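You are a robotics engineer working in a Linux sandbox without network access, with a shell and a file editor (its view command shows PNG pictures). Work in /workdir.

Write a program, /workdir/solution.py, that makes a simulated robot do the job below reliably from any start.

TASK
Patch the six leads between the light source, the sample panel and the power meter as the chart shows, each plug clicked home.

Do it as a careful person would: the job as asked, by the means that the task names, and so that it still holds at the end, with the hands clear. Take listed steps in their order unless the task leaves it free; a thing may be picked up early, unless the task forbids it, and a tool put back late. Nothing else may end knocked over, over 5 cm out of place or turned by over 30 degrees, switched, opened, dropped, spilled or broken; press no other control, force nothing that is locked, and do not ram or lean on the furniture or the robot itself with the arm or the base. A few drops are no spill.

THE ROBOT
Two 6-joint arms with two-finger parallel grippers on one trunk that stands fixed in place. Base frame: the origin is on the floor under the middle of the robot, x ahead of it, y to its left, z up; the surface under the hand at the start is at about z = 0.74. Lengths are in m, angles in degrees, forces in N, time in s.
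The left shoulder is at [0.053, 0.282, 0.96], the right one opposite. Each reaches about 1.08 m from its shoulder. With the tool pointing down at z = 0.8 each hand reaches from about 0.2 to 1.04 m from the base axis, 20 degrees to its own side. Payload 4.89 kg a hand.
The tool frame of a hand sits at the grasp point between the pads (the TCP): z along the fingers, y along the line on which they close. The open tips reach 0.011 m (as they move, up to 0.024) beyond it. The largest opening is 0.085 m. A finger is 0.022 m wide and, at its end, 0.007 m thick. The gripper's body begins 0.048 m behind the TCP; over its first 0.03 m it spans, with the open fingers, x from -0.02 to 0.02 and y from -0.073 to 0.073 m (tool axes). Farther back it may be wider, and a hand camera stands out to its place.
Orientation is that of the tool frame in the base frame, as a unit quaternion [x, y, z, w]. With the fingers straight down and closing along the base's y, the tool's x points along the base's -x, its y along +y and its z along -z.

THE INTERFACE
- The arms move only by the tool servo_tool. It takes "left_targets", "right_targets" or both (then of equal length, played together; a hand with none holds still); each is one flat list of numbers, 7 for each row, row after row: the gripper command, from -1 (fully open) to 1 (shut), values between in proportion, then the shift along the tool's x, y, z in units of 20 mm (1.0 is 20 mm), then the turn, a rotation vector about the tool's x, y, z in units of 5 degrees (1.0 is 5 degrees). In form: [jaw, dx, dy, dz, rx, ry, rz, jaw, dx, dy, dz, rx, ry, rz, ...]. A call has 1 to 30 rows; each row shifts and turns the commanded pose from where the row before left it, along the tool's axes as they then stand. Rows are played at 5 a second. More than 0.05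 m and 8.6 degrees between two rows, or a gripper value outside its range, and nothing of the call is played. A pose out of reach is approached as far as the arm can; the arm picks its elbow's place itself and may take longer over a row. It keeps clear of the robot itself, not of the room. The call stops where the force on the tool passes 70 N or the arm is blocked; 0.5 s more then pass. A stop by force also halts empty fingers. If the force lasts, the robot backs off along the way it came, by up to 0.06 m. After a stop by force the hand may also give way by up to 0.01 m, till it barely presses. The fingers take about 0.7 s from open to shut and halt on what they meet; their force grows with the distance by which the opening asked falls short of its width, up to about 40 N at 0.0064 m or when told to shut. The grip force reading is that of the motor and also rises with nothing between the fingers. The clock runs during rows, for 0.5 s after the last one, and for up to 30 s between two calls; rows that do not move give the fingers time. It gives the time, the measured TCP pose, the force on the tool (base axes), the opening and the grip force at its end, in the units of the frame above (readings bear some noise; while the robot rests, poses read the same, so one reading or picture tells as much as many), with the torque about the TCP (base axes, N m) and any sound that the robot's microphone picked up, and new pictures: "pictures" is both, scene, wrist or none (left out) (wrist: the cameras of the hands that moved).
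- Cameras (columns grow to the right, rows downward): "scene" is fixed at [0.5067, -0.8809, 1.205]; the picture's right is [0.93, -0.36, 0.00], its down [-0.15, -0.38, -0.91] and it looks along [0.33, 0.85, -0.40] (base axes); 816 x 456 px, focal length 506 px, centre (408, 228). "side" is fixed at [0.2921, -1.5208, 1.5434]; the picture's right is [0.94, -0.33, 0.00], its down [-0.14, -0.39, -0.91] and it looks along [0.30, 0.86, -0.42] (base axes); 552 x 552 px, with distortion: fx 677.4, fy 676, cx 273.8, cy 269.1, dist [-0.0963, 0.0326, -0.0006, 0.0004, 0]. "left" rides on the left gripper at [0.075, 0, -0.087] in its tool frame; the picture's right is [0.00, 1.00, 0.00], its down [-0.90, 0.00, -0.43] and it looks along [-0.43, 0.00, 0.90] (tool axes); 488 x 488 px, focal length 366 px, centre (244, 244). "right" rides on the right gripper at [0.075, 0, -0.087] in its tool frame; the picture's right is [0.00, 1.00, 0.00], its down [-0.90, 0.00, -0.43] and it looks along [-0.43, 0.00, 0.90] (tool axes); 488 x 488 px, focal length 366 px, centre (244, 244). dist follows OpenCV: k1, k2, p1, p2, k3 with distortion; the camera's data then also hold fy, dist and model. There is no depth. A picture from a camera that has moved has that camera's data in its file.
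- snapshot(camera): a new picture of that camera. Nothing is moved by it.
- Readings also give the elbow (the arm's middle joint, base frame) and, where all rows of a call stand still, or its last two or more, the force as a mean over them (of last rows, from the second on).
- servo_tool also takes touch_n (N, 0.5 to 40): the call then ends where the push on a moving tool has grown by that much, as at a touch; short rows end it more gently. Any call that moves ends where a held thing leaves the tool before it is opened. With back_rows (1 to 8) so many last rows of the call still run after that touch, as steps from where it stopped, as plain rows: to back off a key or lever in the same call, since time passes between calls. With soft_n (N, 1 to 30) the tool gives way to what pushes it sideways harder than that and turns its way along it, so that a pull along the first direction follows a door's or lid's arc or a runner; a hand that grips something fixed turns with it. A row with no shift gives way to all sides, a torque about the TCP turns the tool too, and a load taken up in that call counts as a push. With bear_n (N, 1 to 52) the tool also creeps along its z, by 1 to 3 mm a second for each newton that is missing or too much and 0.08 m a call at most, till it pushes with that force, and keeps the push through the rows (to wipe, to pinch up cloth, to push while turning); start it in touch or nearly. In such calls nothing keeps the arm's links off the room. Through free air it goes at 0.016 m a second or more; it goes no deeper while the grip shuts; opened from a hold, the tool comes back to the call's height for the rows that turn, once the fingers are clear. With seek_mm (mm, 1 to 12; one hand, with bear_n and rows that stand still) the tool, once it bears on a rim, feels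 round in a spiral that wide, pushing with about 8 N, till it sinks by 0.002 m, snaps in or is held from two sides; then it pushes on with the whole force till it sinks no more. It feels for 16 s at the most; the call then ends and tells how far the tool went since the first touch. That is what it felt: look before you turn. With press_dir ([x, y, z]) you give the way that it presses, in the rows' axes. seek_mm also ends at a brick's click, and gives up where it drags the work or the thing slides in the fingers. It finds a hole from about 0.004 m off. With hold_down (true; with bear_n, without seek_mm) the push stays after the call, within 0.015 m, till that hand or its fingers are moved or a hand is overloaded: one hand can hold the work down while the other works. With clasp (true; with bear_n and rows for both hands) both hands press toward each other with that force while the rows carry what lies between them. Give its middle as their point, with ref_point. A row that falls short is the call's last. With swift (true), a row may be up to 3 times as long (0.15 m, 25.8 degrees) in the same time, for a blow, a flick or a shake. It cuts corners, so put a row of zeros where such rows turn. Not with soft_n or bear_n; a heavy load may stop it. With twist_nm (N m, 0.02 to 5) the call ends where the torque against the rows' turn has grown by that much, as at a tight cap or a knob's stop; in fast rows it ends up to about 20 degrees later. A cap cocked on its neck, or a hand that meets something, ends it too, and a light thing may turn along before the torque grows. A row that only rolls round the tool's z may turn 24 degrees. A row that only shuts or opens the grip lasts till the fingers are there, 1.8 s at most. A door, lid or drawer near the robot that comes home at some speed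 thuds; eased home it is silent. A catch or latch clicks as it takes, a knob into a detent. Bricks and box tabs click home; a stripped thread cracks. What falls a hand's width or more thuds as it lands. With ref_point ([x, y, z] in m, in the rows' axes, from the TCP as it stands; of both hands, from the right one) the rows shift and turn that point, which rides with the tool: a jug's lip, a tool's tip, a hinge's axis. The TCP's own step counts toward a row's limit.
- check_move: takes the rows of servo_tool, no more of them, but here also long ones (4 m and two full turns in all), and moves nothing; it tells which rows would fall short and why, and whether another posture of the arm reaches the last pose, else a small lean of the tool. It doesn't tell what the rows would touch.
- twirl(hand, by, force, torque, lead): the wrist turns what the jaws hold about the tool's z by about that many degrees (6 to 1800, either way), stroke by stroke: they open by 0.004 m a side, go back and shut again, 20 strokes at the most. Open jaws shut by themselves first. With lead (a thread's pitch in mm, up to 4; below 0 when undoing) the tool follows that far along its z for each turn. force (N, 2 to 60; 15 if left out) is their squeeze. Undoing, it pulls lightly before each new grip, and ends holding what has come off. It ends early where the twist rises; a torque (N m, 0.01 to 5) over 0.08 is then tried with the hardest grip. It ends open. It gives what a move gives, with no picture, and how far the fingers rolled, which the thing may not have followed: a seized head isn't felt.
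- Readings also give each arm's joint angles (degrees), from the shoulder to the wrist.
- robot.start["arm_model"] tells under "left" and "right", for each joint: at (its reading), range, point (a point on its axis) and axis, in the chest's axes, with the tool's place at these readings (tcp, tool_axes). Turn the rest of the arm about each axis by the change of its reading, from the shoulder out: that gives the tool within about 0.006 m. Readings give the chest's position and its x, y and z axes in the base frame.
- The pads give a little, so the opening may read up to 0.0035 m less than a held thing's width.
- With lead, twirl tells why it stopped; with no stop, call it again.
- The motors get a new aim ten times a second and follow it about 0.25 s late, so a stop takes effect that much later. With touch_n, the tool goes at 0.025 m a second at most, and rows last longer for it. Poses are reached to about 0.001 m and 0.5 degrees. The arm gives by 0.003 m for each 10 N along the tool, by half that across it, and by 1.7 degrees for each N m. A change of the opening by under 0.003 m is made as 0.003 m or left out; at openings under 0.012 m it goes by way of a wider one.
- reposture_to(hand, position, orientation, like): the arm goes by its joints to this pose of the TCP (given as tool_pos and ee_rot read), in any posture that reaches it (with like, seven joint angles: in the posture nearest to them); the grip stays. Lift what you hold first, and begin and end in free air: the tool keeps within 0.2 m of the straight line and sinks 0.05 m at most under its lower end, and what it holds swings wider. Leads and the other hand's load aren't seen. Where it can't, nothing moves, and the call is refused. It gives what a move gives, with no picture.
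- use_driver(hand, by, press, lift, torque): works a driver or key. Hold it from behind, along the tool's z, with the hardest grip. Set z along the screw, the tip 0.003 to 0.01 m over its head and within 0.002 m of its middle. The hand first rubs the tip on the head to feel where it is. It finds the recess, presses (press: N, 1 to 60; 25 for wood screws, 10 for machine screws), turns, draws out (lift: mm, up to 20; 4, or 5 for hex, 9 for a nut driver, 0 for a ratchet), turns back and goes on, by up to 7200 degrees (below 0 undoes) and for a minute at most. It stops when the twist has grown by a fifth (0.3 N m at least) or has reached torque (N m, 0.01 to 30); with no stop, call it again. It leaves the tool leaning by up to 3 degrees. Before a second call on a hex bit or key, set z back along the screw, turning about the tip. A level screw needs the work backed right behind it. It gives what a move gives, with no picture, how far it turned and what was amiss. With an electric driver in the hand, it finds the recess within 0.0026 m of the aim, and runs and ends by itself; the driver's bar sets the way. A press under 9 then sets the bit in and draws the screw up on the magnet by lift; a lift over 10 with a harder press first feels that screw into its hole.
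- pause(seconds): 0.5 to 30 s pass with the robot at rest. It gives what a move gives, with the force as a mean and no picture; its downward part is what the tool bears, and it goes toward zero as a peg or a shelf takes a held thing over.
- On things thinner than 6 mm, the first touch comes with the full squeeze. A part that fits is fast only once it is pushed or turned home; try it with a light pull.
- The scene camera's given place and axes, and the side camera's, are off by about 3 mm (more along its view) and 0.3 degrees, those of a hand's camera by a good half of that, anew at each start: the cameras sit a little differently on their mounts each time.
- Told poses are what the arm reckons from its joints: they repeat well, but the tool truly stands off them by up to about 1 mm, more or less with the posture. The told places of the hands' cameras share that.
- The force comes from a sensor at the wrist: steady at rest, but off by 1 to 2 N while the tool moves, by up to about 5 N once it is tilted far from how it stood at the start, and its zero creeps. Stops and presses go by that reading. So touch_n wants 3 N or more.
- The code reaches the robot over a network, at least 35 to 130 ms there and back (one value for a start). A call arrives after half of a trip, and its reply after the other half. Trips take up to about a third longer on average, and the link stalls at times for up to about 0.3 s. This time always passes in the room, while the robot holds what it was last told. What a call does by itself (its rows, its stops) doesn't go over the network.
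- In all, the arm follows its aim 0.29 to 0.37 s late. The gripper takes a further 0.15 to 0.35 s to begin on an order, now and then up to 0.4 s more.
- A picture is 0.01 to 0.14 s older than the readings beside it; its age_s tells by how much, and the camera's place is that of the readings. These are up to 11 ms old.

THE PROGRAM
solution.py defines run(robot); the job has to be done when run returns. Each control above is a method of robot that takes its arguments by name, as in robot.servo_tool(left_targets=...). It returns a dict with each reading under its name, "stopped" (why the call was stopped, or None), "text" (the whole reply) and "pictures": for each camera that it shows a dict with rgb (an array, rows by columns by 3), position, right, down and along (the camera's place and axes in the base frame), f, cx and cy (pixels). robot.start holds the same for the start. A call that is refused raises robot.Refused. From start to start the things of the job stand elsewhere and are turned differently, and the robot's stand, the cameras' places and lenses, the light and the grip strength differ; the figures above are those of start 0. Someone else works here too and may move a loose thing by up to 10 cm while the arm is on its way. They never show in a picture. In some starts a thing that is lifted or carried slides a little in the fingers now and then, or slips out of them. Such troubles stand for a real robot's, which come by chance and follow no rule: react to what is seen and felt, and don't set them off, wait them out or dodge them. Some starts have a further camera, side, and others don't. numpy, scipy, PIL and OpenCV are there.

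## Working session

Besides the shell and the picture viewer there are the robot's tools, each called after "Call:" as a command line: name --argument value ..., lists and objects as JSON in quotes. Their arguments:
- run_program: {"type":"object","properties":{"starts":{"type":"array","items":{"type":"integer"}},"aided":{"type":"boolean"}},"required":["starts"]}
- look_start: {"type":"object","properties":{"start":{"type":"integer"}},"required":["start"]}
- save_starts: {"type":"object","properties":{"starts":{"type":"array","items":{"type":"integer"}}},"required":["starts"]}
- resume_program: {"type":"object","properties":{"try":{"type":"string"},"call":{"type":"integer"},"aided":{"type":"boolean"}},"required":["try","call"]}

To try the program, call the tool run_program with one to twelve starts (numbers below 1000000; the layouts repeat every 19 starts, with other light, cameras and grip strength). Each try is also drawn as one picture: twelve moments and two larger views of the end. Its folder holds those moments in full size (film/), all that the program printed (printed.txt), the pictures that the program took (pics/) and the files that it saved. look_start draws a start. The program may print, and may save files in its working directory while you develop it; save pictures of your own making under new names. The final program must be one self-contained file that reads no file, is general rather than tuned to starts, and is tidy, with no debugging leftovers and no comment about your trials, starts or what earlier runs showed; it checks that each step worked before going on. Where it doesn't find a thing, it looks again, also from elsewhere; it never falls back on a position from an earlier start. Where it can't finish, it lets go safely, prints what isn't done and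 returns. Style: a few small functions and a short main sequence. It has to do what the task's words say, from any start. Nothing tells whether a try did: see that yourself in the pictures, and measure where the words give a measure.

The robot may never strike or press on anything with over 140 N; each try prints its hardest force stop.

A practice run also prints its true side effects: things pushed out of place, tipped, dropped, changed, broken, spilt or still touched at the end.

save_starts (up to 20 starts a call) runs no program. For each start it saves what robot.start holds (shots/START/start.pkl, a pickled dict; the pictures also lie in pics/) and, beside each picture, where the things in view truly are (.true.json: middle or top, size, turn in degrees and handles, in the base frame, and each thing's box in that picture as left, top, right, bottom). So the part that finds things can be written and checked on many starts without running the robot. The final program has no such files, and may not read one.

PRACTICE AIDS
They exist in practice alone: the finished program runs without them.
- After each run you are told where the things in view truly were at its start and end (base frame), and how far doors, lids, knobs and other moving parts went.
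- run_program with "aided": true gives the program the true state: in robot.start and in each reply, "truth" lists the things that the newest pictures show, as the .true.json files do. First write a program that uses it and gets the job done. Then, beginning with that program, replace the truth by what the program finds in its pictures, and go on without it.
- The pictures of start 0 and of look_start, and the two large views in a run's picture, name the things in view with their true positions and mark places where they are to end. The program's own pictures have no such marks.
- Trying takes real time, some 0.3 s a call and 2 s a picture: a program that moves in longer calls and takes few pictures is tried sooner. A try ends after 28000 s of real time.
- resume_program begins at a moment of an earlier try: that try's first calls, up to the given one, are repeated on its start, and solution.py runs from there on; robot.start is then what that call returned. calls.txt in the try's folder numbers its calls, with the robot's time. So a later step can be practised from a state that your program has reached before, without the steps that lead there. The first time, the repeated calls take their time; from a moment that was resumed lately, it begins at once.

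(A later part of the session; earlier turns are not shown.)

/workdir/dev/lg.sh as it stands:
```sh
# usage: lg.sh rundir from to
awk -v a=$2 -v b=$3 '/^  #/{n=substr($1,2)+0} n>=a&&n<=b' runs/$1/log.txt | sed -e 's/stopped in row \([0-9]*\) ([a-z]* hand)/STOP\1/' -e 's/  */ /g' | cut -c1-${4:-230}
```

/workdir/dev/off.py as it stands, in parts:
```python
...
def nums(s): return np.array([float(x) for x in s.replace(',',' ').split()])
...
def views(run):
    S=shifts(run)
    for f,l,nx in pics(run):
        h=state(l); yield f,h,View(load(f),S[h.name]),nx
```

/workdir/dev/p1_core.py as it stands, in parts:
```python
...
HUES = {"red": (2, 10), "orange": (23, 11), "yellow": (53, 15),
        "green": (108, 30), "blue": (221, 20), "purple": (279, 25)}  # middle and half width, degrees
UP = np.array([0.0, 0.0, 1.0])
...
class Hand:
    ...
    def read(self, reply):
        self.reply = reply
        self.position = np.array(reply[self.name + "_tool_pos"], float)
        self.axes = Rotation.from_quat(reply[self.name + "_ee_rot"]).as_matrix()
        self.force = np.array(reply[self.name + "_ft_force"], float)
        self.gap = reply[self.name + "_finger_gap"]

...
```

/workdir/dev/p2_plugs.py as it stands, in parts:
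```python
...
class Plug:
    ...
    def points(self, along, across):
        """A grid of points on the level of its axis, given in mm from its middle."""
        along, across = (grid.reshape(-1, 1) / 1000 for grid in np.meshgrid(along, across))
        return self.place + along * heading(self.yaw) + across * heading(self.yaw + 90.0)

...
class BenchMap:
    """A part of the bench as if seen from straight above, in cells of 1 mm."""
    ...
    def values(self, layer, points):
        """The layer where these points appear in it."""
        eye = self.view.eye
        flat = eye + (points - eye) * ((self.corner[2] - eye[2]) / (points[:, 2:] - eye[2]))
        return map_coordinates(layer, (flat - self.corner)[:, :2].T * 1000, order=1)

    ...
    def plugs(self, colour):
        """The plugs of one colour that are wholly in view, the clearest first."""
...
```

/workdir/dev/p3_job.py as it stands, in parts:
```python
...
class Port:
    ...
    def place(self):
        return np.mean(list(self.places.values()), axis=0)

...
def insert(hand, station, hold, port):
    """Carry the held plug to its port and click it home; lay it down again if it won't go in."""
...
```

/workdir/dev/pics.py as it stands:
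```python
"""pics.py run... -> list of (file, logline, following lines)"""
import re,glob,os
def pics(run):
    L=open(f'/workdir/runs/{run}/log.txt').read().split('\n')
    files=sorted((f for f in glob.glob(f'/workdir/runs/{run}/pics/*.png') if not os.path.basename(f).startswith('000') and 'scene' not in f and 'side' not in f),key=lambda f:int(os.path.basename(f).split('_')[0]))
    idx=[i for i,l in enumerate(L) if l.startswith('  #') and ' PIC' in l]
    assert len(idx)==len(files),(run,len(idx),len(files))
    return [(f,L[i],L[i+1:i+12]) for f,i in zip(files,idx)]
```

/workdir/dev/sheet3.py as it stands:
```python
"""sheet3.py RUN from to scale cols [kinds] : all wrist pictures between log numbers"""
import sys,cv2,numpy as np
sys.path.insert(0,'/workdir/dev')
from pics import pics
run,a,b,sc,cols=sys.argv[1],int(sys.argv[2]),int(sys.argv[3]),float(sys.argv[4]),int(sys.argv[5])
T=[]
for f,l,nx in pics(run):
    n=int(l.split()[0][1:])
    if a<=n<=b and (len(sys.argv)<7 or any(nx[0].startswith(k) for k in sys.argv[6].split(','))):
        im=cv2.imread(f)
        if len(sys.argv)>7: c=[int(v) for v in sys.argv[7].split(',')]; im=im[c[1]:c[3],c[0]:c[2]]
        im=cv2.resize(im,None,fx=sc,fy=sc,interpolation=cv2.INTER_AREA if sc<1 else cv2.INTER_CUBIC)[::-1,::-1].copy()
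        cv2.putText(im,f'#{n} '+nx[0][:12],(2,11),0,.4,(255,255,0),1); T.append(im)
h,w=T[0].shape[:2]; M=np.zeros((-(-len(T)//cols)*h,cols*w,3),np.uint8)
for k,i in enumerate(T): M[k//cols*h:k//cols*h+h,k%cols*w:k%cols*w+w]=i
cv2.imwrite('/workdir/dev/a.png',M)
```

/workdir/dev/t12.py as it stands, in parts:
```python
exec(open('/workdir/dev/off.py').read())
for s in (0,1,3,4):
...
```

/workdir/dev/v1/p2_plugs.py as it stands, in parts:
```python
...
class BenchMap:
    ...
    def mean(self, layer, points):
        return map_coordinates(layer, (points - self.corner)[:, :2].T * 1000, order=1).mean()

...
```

View /workdir/dev/a.png

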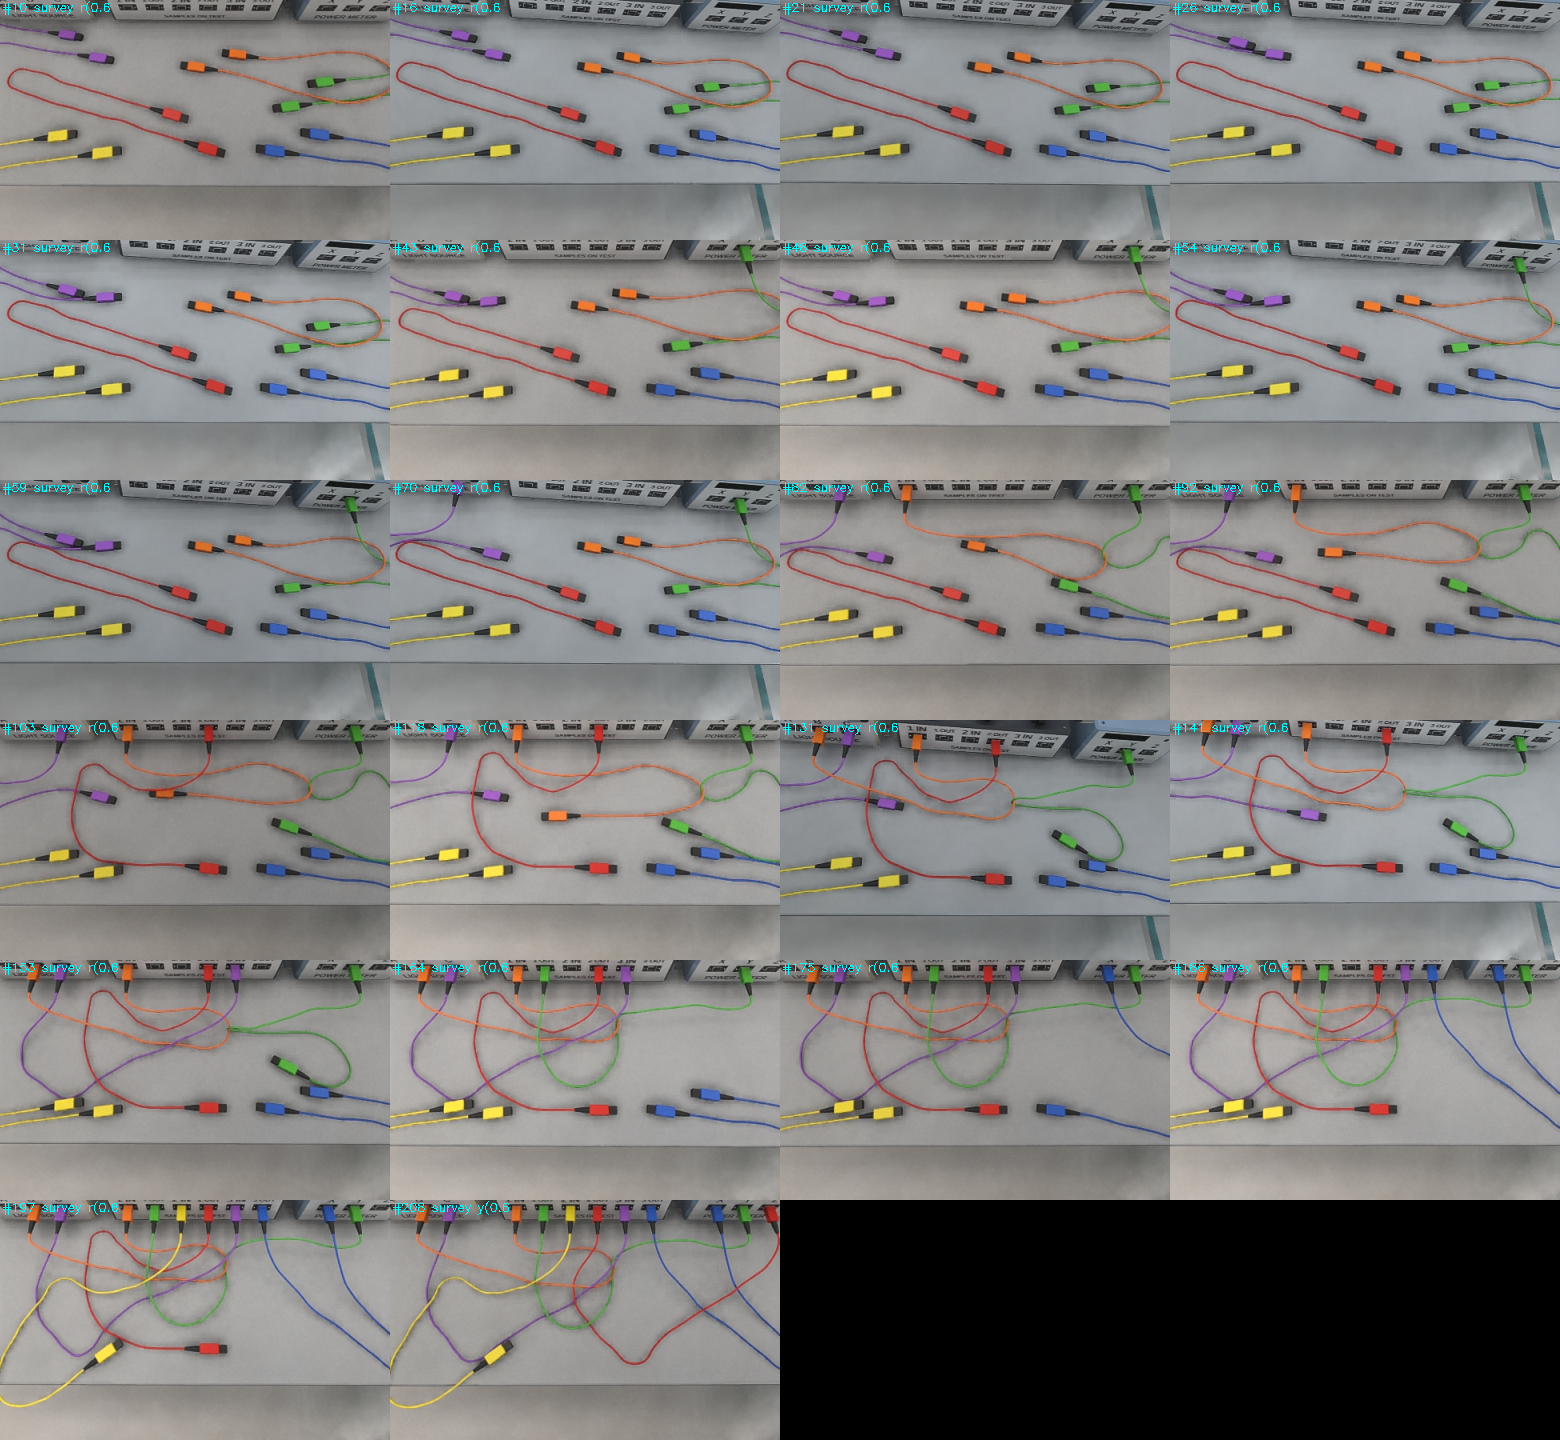

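```bash
cd /workdir && sed -i 's/| cut -c1-/| sed "s,stops so far: [0-9]*\\, the hardest at [0-9]* N,," | cut -c1-/' dev/lg.sh; cat dev/lg.sh; for s in 1 3; do grep -n "passed\|blocked\|70 N\b.*STOP.*force on the tool [pr]" runs/011_start$s/log.txt | cut -c1-330 | head; done; grep -h "snap" runs/011_start1/log.txt | grep "^  #" | cut -c1-120; grep -ho "STOP[0-9]*: [^|]*" runs/011*/log.txt | sed 's/STOP[0-9]*//' | cut -c1-150| sort | uniq -c
```

```text
# usage: lg.sh rundir from to
awk -v a=$2 -v b=$3 '/^  #/{n=substr($1,2)+0} n>=a&&n<=b' runs/$1/log.txt | sed -e 's/stopped in row \([0-9]*\) ([a-z]* hand)/STOP\1/' -e 's/  */ /g' | sed "s,stops so far: [0-9]*\, the hardest at [0-9]* N,," | cut -c1-${4:-230}
131:  #79 t=167.9 l n=6 p=[ 0.7771 -0.0641  0.777 ] a=[-0.1 20.1 -0.1] f=[-0.8  0.   1.6] g=0.0 {'bear_n': 6}  stops so far: 1, the hardest at 70 N | stopped in row 6 (left hand): the force on the tool passed its limit at 70 N (the readings are from after the stop); the commanded pose is now the measured one 
375:  #239 t=494.8 r n=6 p=[0.7459 0.0537 0.7775] a=[ 0.2 19.8 -0. ] f=[-0.1  0.2 -0.2] g=0.0 {'bear_n': 6}  stops so far: 2, the hardest at 70 N | stopped in row 6 (right hand): the force on the tool passed its limit at 70 N (the readings are from after the stop); the commanded pose is now the measured one 
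438:  #284 t=592.3 l n=6 p=[0.767  0.1123 0.7773] a=[-0.2 20.4  0.3] f=[0.1 0.  0.1] g=0.0 {'bear_n': 6}  stops so far: 3, the hardest at 70 N | stopped in row 6 (left hand): the force on the tool passed its limit at 70 N (the readings are from after the stop); the commanded pose is now the measured one 
32:  #14 t=30.4 r n=6 p=[ 0.7848 -0.0463  0.7766] a=[ 0.2 20.2 -0. ] f=[-0.8  1.2 -0.3] g=0.0 {'bear_n': 6}  stops so far: 1, the hardest at 70 N | stopped in row 5 (right hand): the force on the tool passed its limit at 70 N (the readings are from after the stop); the commanded pose is now the measured one 
  #91 t=191.4 l n=4 p=[0.832  0.211  0.8092] a=[-0.1  9.3  0.4] f=[-13.1   0.9   4.4] g=14.5 {'touch_n': 36}  heard: sna
  #106 t=220.5 r n=4 p=[0.8332 0.0603 0.8089] a=[-0.  10.4 -0.2] f=[-17.8  -3.    3.4] g=14.5 {'touch_n': 36}  heard: sn
  #121 t=253.7 r n=3 p=[ 0.8317 -0.0718  0.8087] a=[ 0.2  9.6 -0.1] f=[-16.4  -2.1   4.5] g=14.5 {'touch_n': 36}  heard:
  #136 t=287.2 r n=4 p=[ 0.8338 -0.3561  0.8105] a=[-0.1  3.8  0. ] f=[-19.9   0.7   6.7] g=14.5 {'touch_n': 36}  heard:
  #183 t=389.4 r n=4 p=[0.8351 0.0162 0.8094] a=[0.  9.5 0.1] f=[-20.5  -4.6   3.9] g=14.5 {'touch_n': 36}  heard: snap 
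  #197 t=415.5 r n=5 p=[ 0.8351 -0.3122  0.8101] a=[-0.1  9.9  0. ] f=[-11.   -1.5   4.2] g=14.5 {'touch_n': 36}  heard:
  #211 t=442.9 r n=4 p=[ 0.8351 -0.2677  0.8094] a=[-0.   9.4 -0.2] f=[-16.1  -1.    2.2] g=14.5 {'touch_n': 36}  heard:
  #225 t=470.1 r n=4 p=[ 0.8362 -0.1599  0.8106] a=[ 0.2  7.1 -0.2] f=[-16.3  -1.1   5. ] g=14.5 {'touch_n': 36}  heard:
  #322 t=670.5 r n=4 p=[ 0.8053 -0.1155  0.8132] a=[0.1 8.8 0.1] f=[-36.1  -3.2  16.3] g=14.5   heard: snap | stops so f
  #447 t=961.4 l n=4 p=[0.8324 0.2551 0.8091] a=[ 0.1 10.1 -0. ] f=[-15.8   0.4   5.5] g=14.5 {'touch_n': 36}  heard: sn
```

```bash
cd /workdir && python3 dev/sheet3.py 011_start3 10 470 0.7 5 survey 0,0,488,300; python3 -c "
import cv2
print(cv2.imread('/workdir/dev/a.png').shape)"
```

```text
(1680, 1710, 3)
```

View /workdir/dev/a.png

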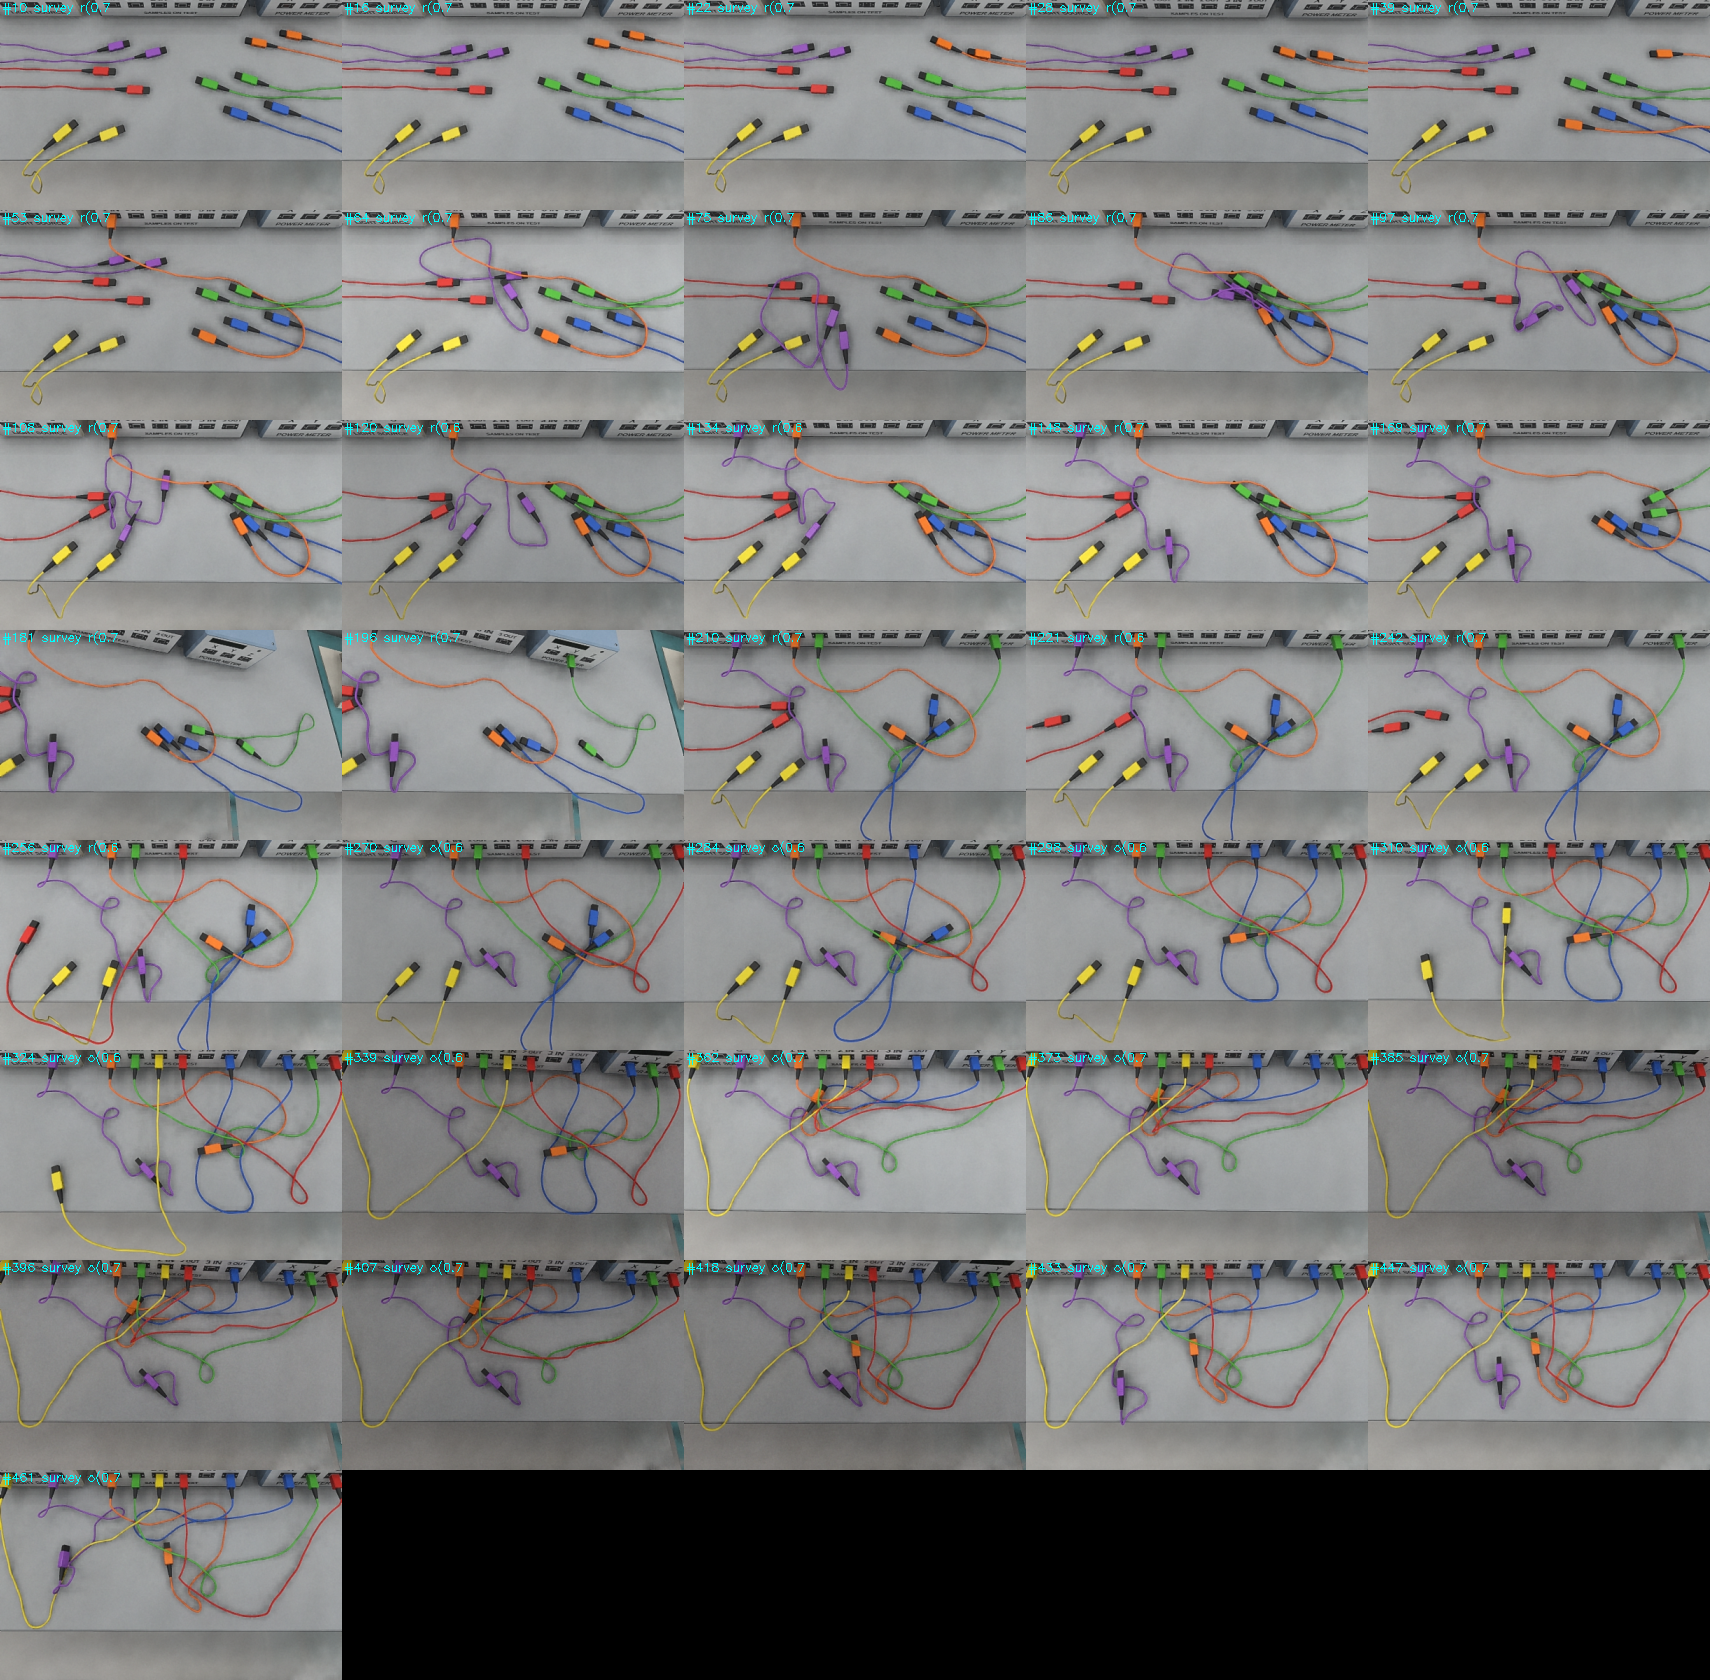

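```bash
cd /workdir && sh dev/lg.sh 011_start3 299 309 200; python3 dev/sheet3.py 011_start3 299 309 1 3 hold,close; grep -h "^hold" runs/011*/log.txt | awk '{print}' | python3 -c "
import sys,re,numpy as np
A=[]
for l in sys.stdin:
    g=re.findall(r'\[(.*?)\]',l); A.append([float(x) for x in g[1].split()])
A=np.array(A); print(len(A),A.mean(0),A.std(0),np.percentile(A,[2,50,98],axis=0))"
```

```text
 #299 t=618.1 r n=10 p=[ 0.6191 -0.0472 0.8348] a=[-16.9 10.2 0.1] f=[-0.6 1.2 -0.8] g=21.2 PIC  
close (0.6229,-0.0488,-17.8,1.63,False)
 #300 t=619.4 r n=2 p=[ 0.6184 -0.0468 0.7836] a=[-17.8 10.1 -0. ] f=[-1.3 0.2 -1.7] g=21.2  
 #301 t=621.2 r n=1 p=[ 0.6192 -0.0476 0.7653] a=[-17.8 10.1 -0. ] f=[-1. 0.4 -0.1] g=21.2 {'touch_n': 4}  | STOP1: TOUCH 
touch 0.0
 #302 t=622.1 r n=1 p=[ 0.6193 -0.0477 0.7682] a=[-17.8 9.6 -0. ] f=[-1. 0.6 -1.3] g=21.2  
 #303 t=623.7 r n=1 p=[ 0.6193 -0.0477 0.7684] a=[-17.8 9.6 -0. ] f=[-1.2 0.7 -0.6] g=14.4  
 #304 t=625.2 r n=4 p=[ 0.6195 -0.0476 0.8302] a=[-17.8 9.6 -0. ] f=[-0.3 0.9 -2.1] g=14.4 PIC  
hold yellow [286.8 351.8] [-0.4008 0.0887 -6.1799] [ 0.3782 -0.387 ] foreign 0.000
 #305 t=627.6 r n=8 p=[ 0.7919 -0.1286 0.8279] a=[-0.2 3.4 0.2] f=[-1.1 0.5 -1.5] g=14.4 PIC  
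hold yellow [286.8 351.7] [ 0.0158 0.0288 -0.5468] [ 0.0294 -0.04 ] foreign 0.000
 #306 t=629.7 r n=6 p=[ 0.7233 -0.0894 0.7827] a=[-0.2 3.4 0.2] f=[-1. 0.1 -1.2] g=14.4  
 #307 t=631.4 r n=1 p=[ 0.7227 -0.09 0.7678] a=[ 0.2 3.7 -0.5] f=[-0.6 0.6 -0.3] g=14.4 {'touch_n': 3}  | STOP1: TOUCH 
 #308 t=632.8 r n=1 p=[ 0.7226 -0.0899 0.7678] a=[ 0.2 3.7 -0.5] f=[-0.8 0.3 -0.4] g=23.2  
 #309 t=633.9 r n=2 p=[ 0.723 -0.0908 0.8373] a=[ 0.2 3.8 -0.5] f=[-1.1 0.5 -1.9] g=23.2  
106 [-0.05821792 -0.02525     0.09872264] [0.79741271 0.36555826 1.35837533] [[-1.9867  -0.9021  -4.03925]
 [-0.0505  -0.00585  0.24195]
 [ 1.53959  0.71156  1.64949]]
```

View /workdir/dev/a.png

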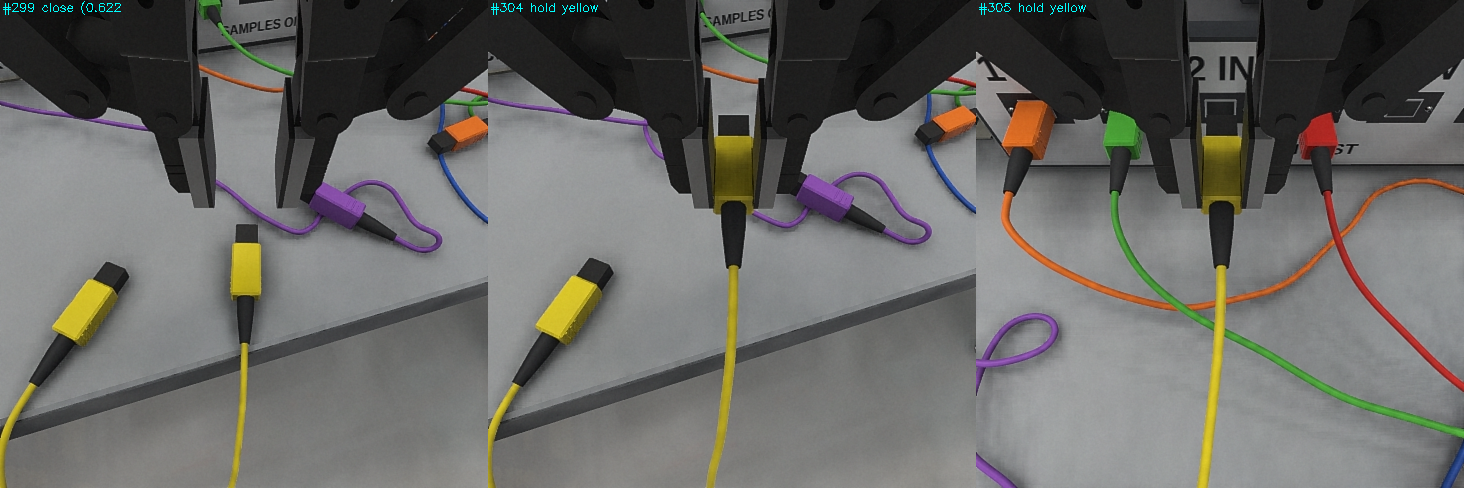

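```bash
cd /workdir && for f in runs/011*/log.txt; do awk '/^tow/{a=$2; k=0; on=1} on&&/^  #/{k++; if(k==5||k==6){match($0,/g=[0-9.]*/); s=s " " substr($0,RSTART,RLENGTH)}; if(k==6){print a, s; s=""; on=0}}' $f; done | sort -n | paste -sd';' ; echo; grep -h -B1 "^hold" runs/011*/log.txt | grep "^  #" | grep -o "g=[0-9.]*" | sort | uniq -c | paste -sd' '; grep -h -B1 "^hold" runs/011*/log.txt runs/010*/log.txt | grep "^  #" | python3 -c "
import sys,re,numpy as np
F=np.array([[float(x) for x in re.search(r'f=\[(.*?)\]',l)[1].split()] for l in sys.stdin]); n=np.linalg.norm(F,axis=1); print(np.sort(n)[-8:])"; grep -h "^touch" runs/011*/log.txt | awk '{print $2}' | sort -n | paste -sd' '
```

```text
-0.186  g=1.6 g=1.6;-0.166  g=0.5 g=0.5;-0.161  g=1.2 g=1.2;-0.146  g=2.1 g=1.6;-0.141  g=2.1 g=2.1;-0.136  g=1.6 g=1.6;-0.111  g=1.2 g=1.2;-0.106  g=0.7 g=0.7;-0.106  g=1.6 g=1.6;-0.101  g=2.0 g=2.0;-0.091  g=1.2 g=1.2;-0.091  g=1.6 g=1.6;-0.086  g=1.2 g=1.2;-0.086  g=1.2 g=1.6;-0.086  g=2.0 g=2.0;-0.086  g=2.0 g=2.0;-0.076  g=0.0 g=0.0;-0.076  g=0.0 g=0.0;-0.061  g=0.0 g=0.0;-0.061  g=1.6 g=1.6;-0.061  g=2.0 g=2.0;-0.056  g=1.2 g=1.2;-0.051  g=1.2 g=1.2;-0.051  g=2.0 g=2.0;-0.051  g=2.0 g=2.0;-0.051  g=2.0 g=2.0;-0.046  g=0.5 g=0.5;-0.046  g=0.5 g=0.5;-0.046  g=0.7 g=0.7;-0.046  g=1.5 g=1.5;-0.046  g=1.6 g=1.6;-0.046  g=1.6 g=1.6;-0.046  g=1.6 g=1.6;-0.024  g=2.0 g=2.4;-0.024  g=8.0 g=8.0;-0.024  g=8.0 g=8.0;-0.024  g=8.4 g=8.4;-0.024  g=8.5 g=8.5;0.031  g=11.6 g=11.6;0.031  g=11.6 g=11.6;0.031  g=12.0 g=12.0

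     78 g=14.4      24 g=14.5       1 g=14.8       2 g=14.9       1 g=15.6
[2.02484567 2.03224014 2.03469899 2.0904545  2.30434372 2.31732605
 2.68514432 2.73313007]
-0.9 -0.7 -0.7 -0.5 -0.5 -0.5 -0.4 -0.3 -0.3 -0.3 -0.3 -0.3 -0.3 -0.3 -0.3 -0.2 -0.2 -0.2 -0.2 -0.1 -0.1 -0.1 -0.1 -0.1 -0.1 -0.1 0.0 0.0 0.0 0.0 0.0 0.0 0.0 0.0 0.0 0.0 0.0 0.0 0.1 0.1 0.1 0.1 0.1 0.1 0.1 0.2 0.2 0.2 0.2 0.2 0.2 0.3 0.3 0.4 0.4 0.4 0.4 0.5 0.5 0.5 0.5 0.6 0.6 0.6 0.6 0.7 0.7 0.7 0.7 0.7 0.7 0.7 0.7 0.8 0.8 0.8 0.8 0.9 0.9 0.9 1.0 1.0 1.0 1.0 1.0 1.1 1.1 1.1 1.1 1.2 1.2 1.3 1.3 1.3 1.5 1.7 1.8 2.0 2.3 2.3 2.4 2.4 2.5 2.6 2.7 2.8 2.9 4.2 4.5 4.8 5.0
```

```bash
cd /workdir && grep -n -B3 -A8 "^hold" runs/011*/log.txt | grep -B2 -A9 "g=14.[89].*PIC" | cut -c1-150 | sed 's/runs.011_//' | grep -v "^--" | head -30; python3 - <<'EOF'
import sys,cv2,numpy as np,re
sys.path.insert(0,'/workdir/dev')
from pics import pics
T=[]
for run in ['011_start1','011_start3','011_start6','011_start7','010_start1','010_start3','010_start0','010_start4']:
    for f,l,nx in pics(run):
        if nx[0].startswith('close'): last=f
        g=float(re.search(r'g=([0-9.]+)',l)[1])
        if nx[0].startswith('hold') and 14.55<g<17:
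            im=np.hstack([cv2.imread(last)[60:300,144:344],cv2.imread(f)[200:440,144:344]])
            cv2.putText(im,run+':'+l.split()[0]+f' {g}',(2,11),0,.4,(255,255,255),1); T.append(im)
cols=4
h,w=T[0].shape[:2]; M=np.zeros((-(-len(T)//cols)*h,cols*w,3),np.uint8)
for k,i in enumerate(T): M[k//cols*h:k//cols*h+h,k%cols*w:k%cols*w+w]=i
cv2.imwrite('/workdir/dev/a.png',M)
EOF
```

```text
start3/log.txt-761-  #524 t=1071.2 l n=1 p=[ 0.6561 -0.0999  0.7687] a=[-47.1  10.3  -0.3] f=[ 0.7  0.  -0.3] g=21.2   stops so far: 1, the h
start3/log.txt-762-  #525 t=1072.6 l n=1 p=[ 0.6561 -0.0997  0.769 ] a=[-47.1  10.2  -0.2] f=[ 0.7  0.2 -0.7] g=14.8   stops so far: 1, the h
start3/log.txt-763-  #526 t=1074.1 l n=4 p=[ 0.6564 -0.0998  0.8298] a=[-47.   10.2  -0.2] f=[ 0.8 -0.3  0.1] g=14.8  PIC stops so far: 1, th
start3/log.txt:764:hold orange [281.8 342.3] [-0.194   0.0194 -2.7396] [ 0.1639 -0.1632] foreign 0.029
start3/log.txt-765-  #527 t=1075.2 l n=1 p=[ 0.6558 -0.0999  0.7842] a=[-47.1  10.4  -0.2] f=[ 0.5 -0.5  0. ] g=14.8   stops so far: 1, the h
start3/log.txt-766-  #528 t=1076.5 l n=1 p=[ 0.6559 -0.0996  0.7691] a=[-47.1  10.4  -0.2] f=[0.7 0.2 0.9] g=14.8 {'touch_n': 3}  stops so fa
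start3/log.txt-767-pick failed
start3/log.txt-768-  #529 t=1077.9 l n=1 p=[ 0.6557 -0.0997  0.769 ] a=[-47.1  10.    0.2] f=[ 1.  -0.1  0.5] g=23.6   stops so far: 1, the h
start3/log.txt-769-  #530 t=1079.0 l n=2 p=[ 0.6568 -0.0989  0.8386] a=[-47.1  10.    0.2] f=[ 0.5 -0.2 -0.3] g=23.6   stops so far: 1, the h
start3/log.txt-770-  #531 t=1081.6 l n=9 p=[ 0.6394 -0.1039  0.9403] a=[-0.1 -0.3 -0.2] f=[ 0.2 -0.2 -0.9] g=20.4  PIC stops so far: 1, the h
start3/log.txt-771-tow -0.051 Plug(colour='orange', place=array([ 0.624 , -0.0653,  0.7455]), yaw=np.float64(-39.634511444171835), score=np.f
start3/log.txt-772-  #532 t=1083.7 l n=6 p=[ 0.6246 -0.0648  0.8333] a=[-39.6   0.   -0.1] f=[ 0.3 -0.5 -0.6] g=20.4   stops so far: 1, the h
start6/log.txt-145-  #94 t=181.4 r n=1 p=[ 0.728  -0.1036  0.7678] a=[-41.4   9.9  -0.3] f=[-0.2  0.7  0.3] g=20.8    
start6/log.txt-146-  #95 t=182.7 r n=1 p=[ 0.728  -0.1036  0.7679] a=[-41.4   9.9  -0.3] f=[-0.1  0.1  0.2] g=14.9    
start6/log.txt-147-  #96 t=184.1 r n=4 p=[ 0.7275 -0.1036  0.8303] a=[-41.4   9.9  -0.3] f=[0.3 0.3 0.3] g=14.9  PIC  
start6/log.txt:148:hold red [285.9 345.8] [ 0.3511  0.3006 -3.3683] [ 0.1453 -0.2768] foreign 0.000
start6/log.txt-149-  #97 t=186.7 r n=9 p=[ 0.8404 -0.2245  0.8274] a=[-0.2  6.9  0. ] f=[-0.3  0.7  0. ] g=14.9  PIC  
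start6/log.txt:150:hold red [286.3 346.3] [-0.0534 -0.0071 -0.3991] [ 0.0272 -0.0215] foreign 0.000
start6/log.txt-151-  #98 t=188.2 r n=4 p=[ 0.8662 -0.2226  0.8075] a=[-0.2  6.2 -0.2] f=[-0.4  0.3 -0.3] g=14.9    
start6/log.txt-152-  #99 t=189.9 r n=4 p=[ 0.8738 -0.2237  0.8076] a=[ 0.3  5.6 -0.4] f=[-1.6 -0.2 -0.2] g=14.9 {'touch_n': 12}  stopped in r
start6/log.txt-153-fed 3.0
start6/log.txt-154-  #100 t=191.7 r n=5 p=[ 0.8763 -0.2234  0.8083] a=[-0.1  5.  -0.1] f=[2.  0.8 2.8] g=14.4 {'touch_n': 36}  stopped in row
start6/log.txt-155-pushed 2 OUT  5.3
start6/log.txt-156-  #101 t=192.6 r n=1 p=[ 0.8761 -0.2234  0.8083] a=[-0.1  5.  -0.1] f=[1.3 0.8 2.8] g=14.4    
start6/log.txt-157-  #102 t=193.8 r n=1 p=[ 0.8749 -0.223   0.8064] a=[-0.1  4.6  0.1] f=[-0.1  0.   0.2] g=23.2    
start6/log.txt-158-  #103 t=195.0 r n=2 p=[ 0.8746 -0.2232  0.8772] a=[-0.1  4.7  0.1] f=[-0.1  0.   0. ] g=23.2    
```

View /workdir/dev/a.png

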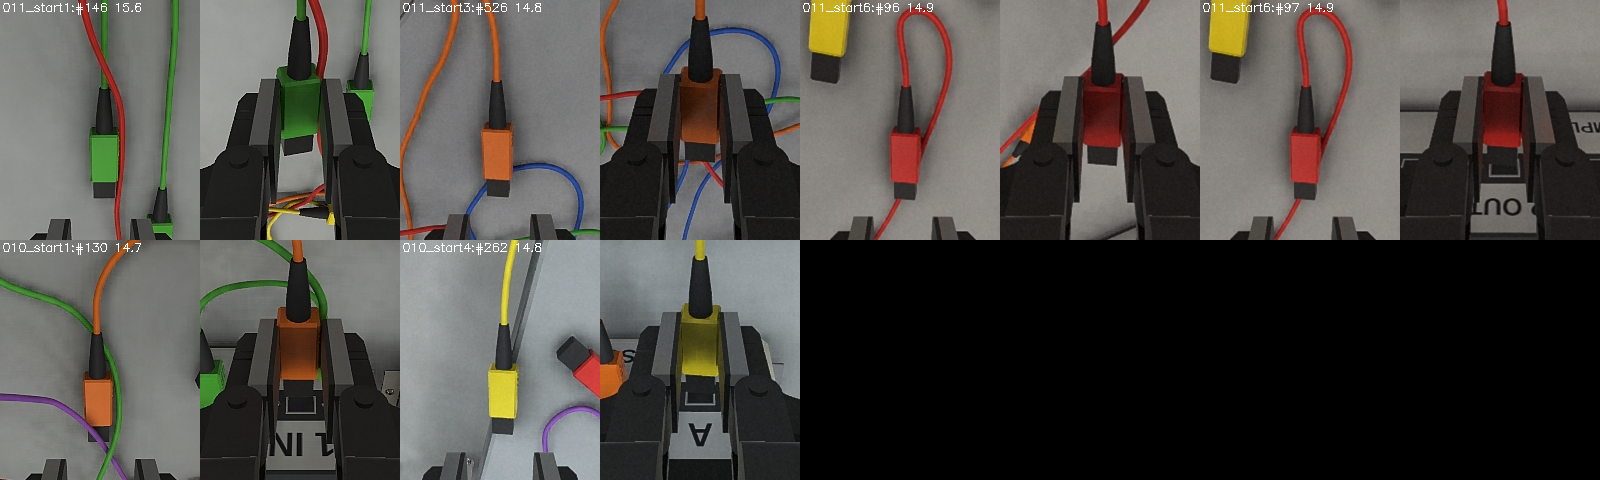

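```bash
cd /workdir && mkdir -p dev/v2 && cp dev/p1_core.py dev/p2_plugs.py dev/p3_job.py solution.py dev/v2/ && cat > dev/t13.py <<'EOF'
exec(open('/workdir/dev/off.py').read())
import cv2
T=[]
def st(B,P,al,ac,h):
    pts=P.points(al,ac)+UP*h
    return np.mean(B.values(B.vivid,pts)-B.values(B.colours[P.colour],pts))
for run in ['010_start0','010_start1','010_start3','010_start4','011_start1','011_start3','011_start6','011_start7']:
    for f,h,v,nx in views(run):
        if nx[0].startswith('close') and '(' in nx[0]:
            old=nums(','.join(nx[0].split('(')[1].split(')')[0].split(',')[:3]))
            B=BenchMap(v,old[:2]-.06,old[:2]+.06)
            Ps=[p for c in HUES for p in B.plugs(c)]
            if not Ps: print('none',f); continue
            P=min(Ps,key=lambda p:np.linalg.norm(p.place[:2]-old[:2]))
            top=st(B,P,np.arange(-9,18),[-4,-2,0,2,4],.0055)
            nose=st(B,P,np.arange(19,32),[-3,0,3],.004)
            boot=st(B,P,np.arange(-40,-11),[-2,0,2],.004)
            side=max(st(B,P,np.arange(-11,12),s*np.array([7,8.5,10]),.002) for s in (-1,1))
            if max(top,nose,boot,side)>0.03:
                im=cv2.imread(f)[60:300,164:324].copy()
                for k,t in enumerate((f'{run[2]}/{run[-1]}:{f.split("/")[-1][:3]}',f't{top:.2f} n{nose:.2f}',f'b{boot:.2f} s{side:.2f}')): cv2.putText(im,t,(2,11+12*k),0,.42,(255,255,255),1)
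                T.append(im)
cols=10
h,w=T[0].shape[:2]; M=np.zeros((-(-len(T)//cols)*h,cols*w,3),np.uint8)
for k,i in enumerate(T): M[k//cols*h:k//cols*h+h,k%cols*w:k%cols*w+w]=i
cv2.imwrite('/workdir/dev/a.png',M)
EOF
python3 dev/t13.py
```

```text
(no output)
```

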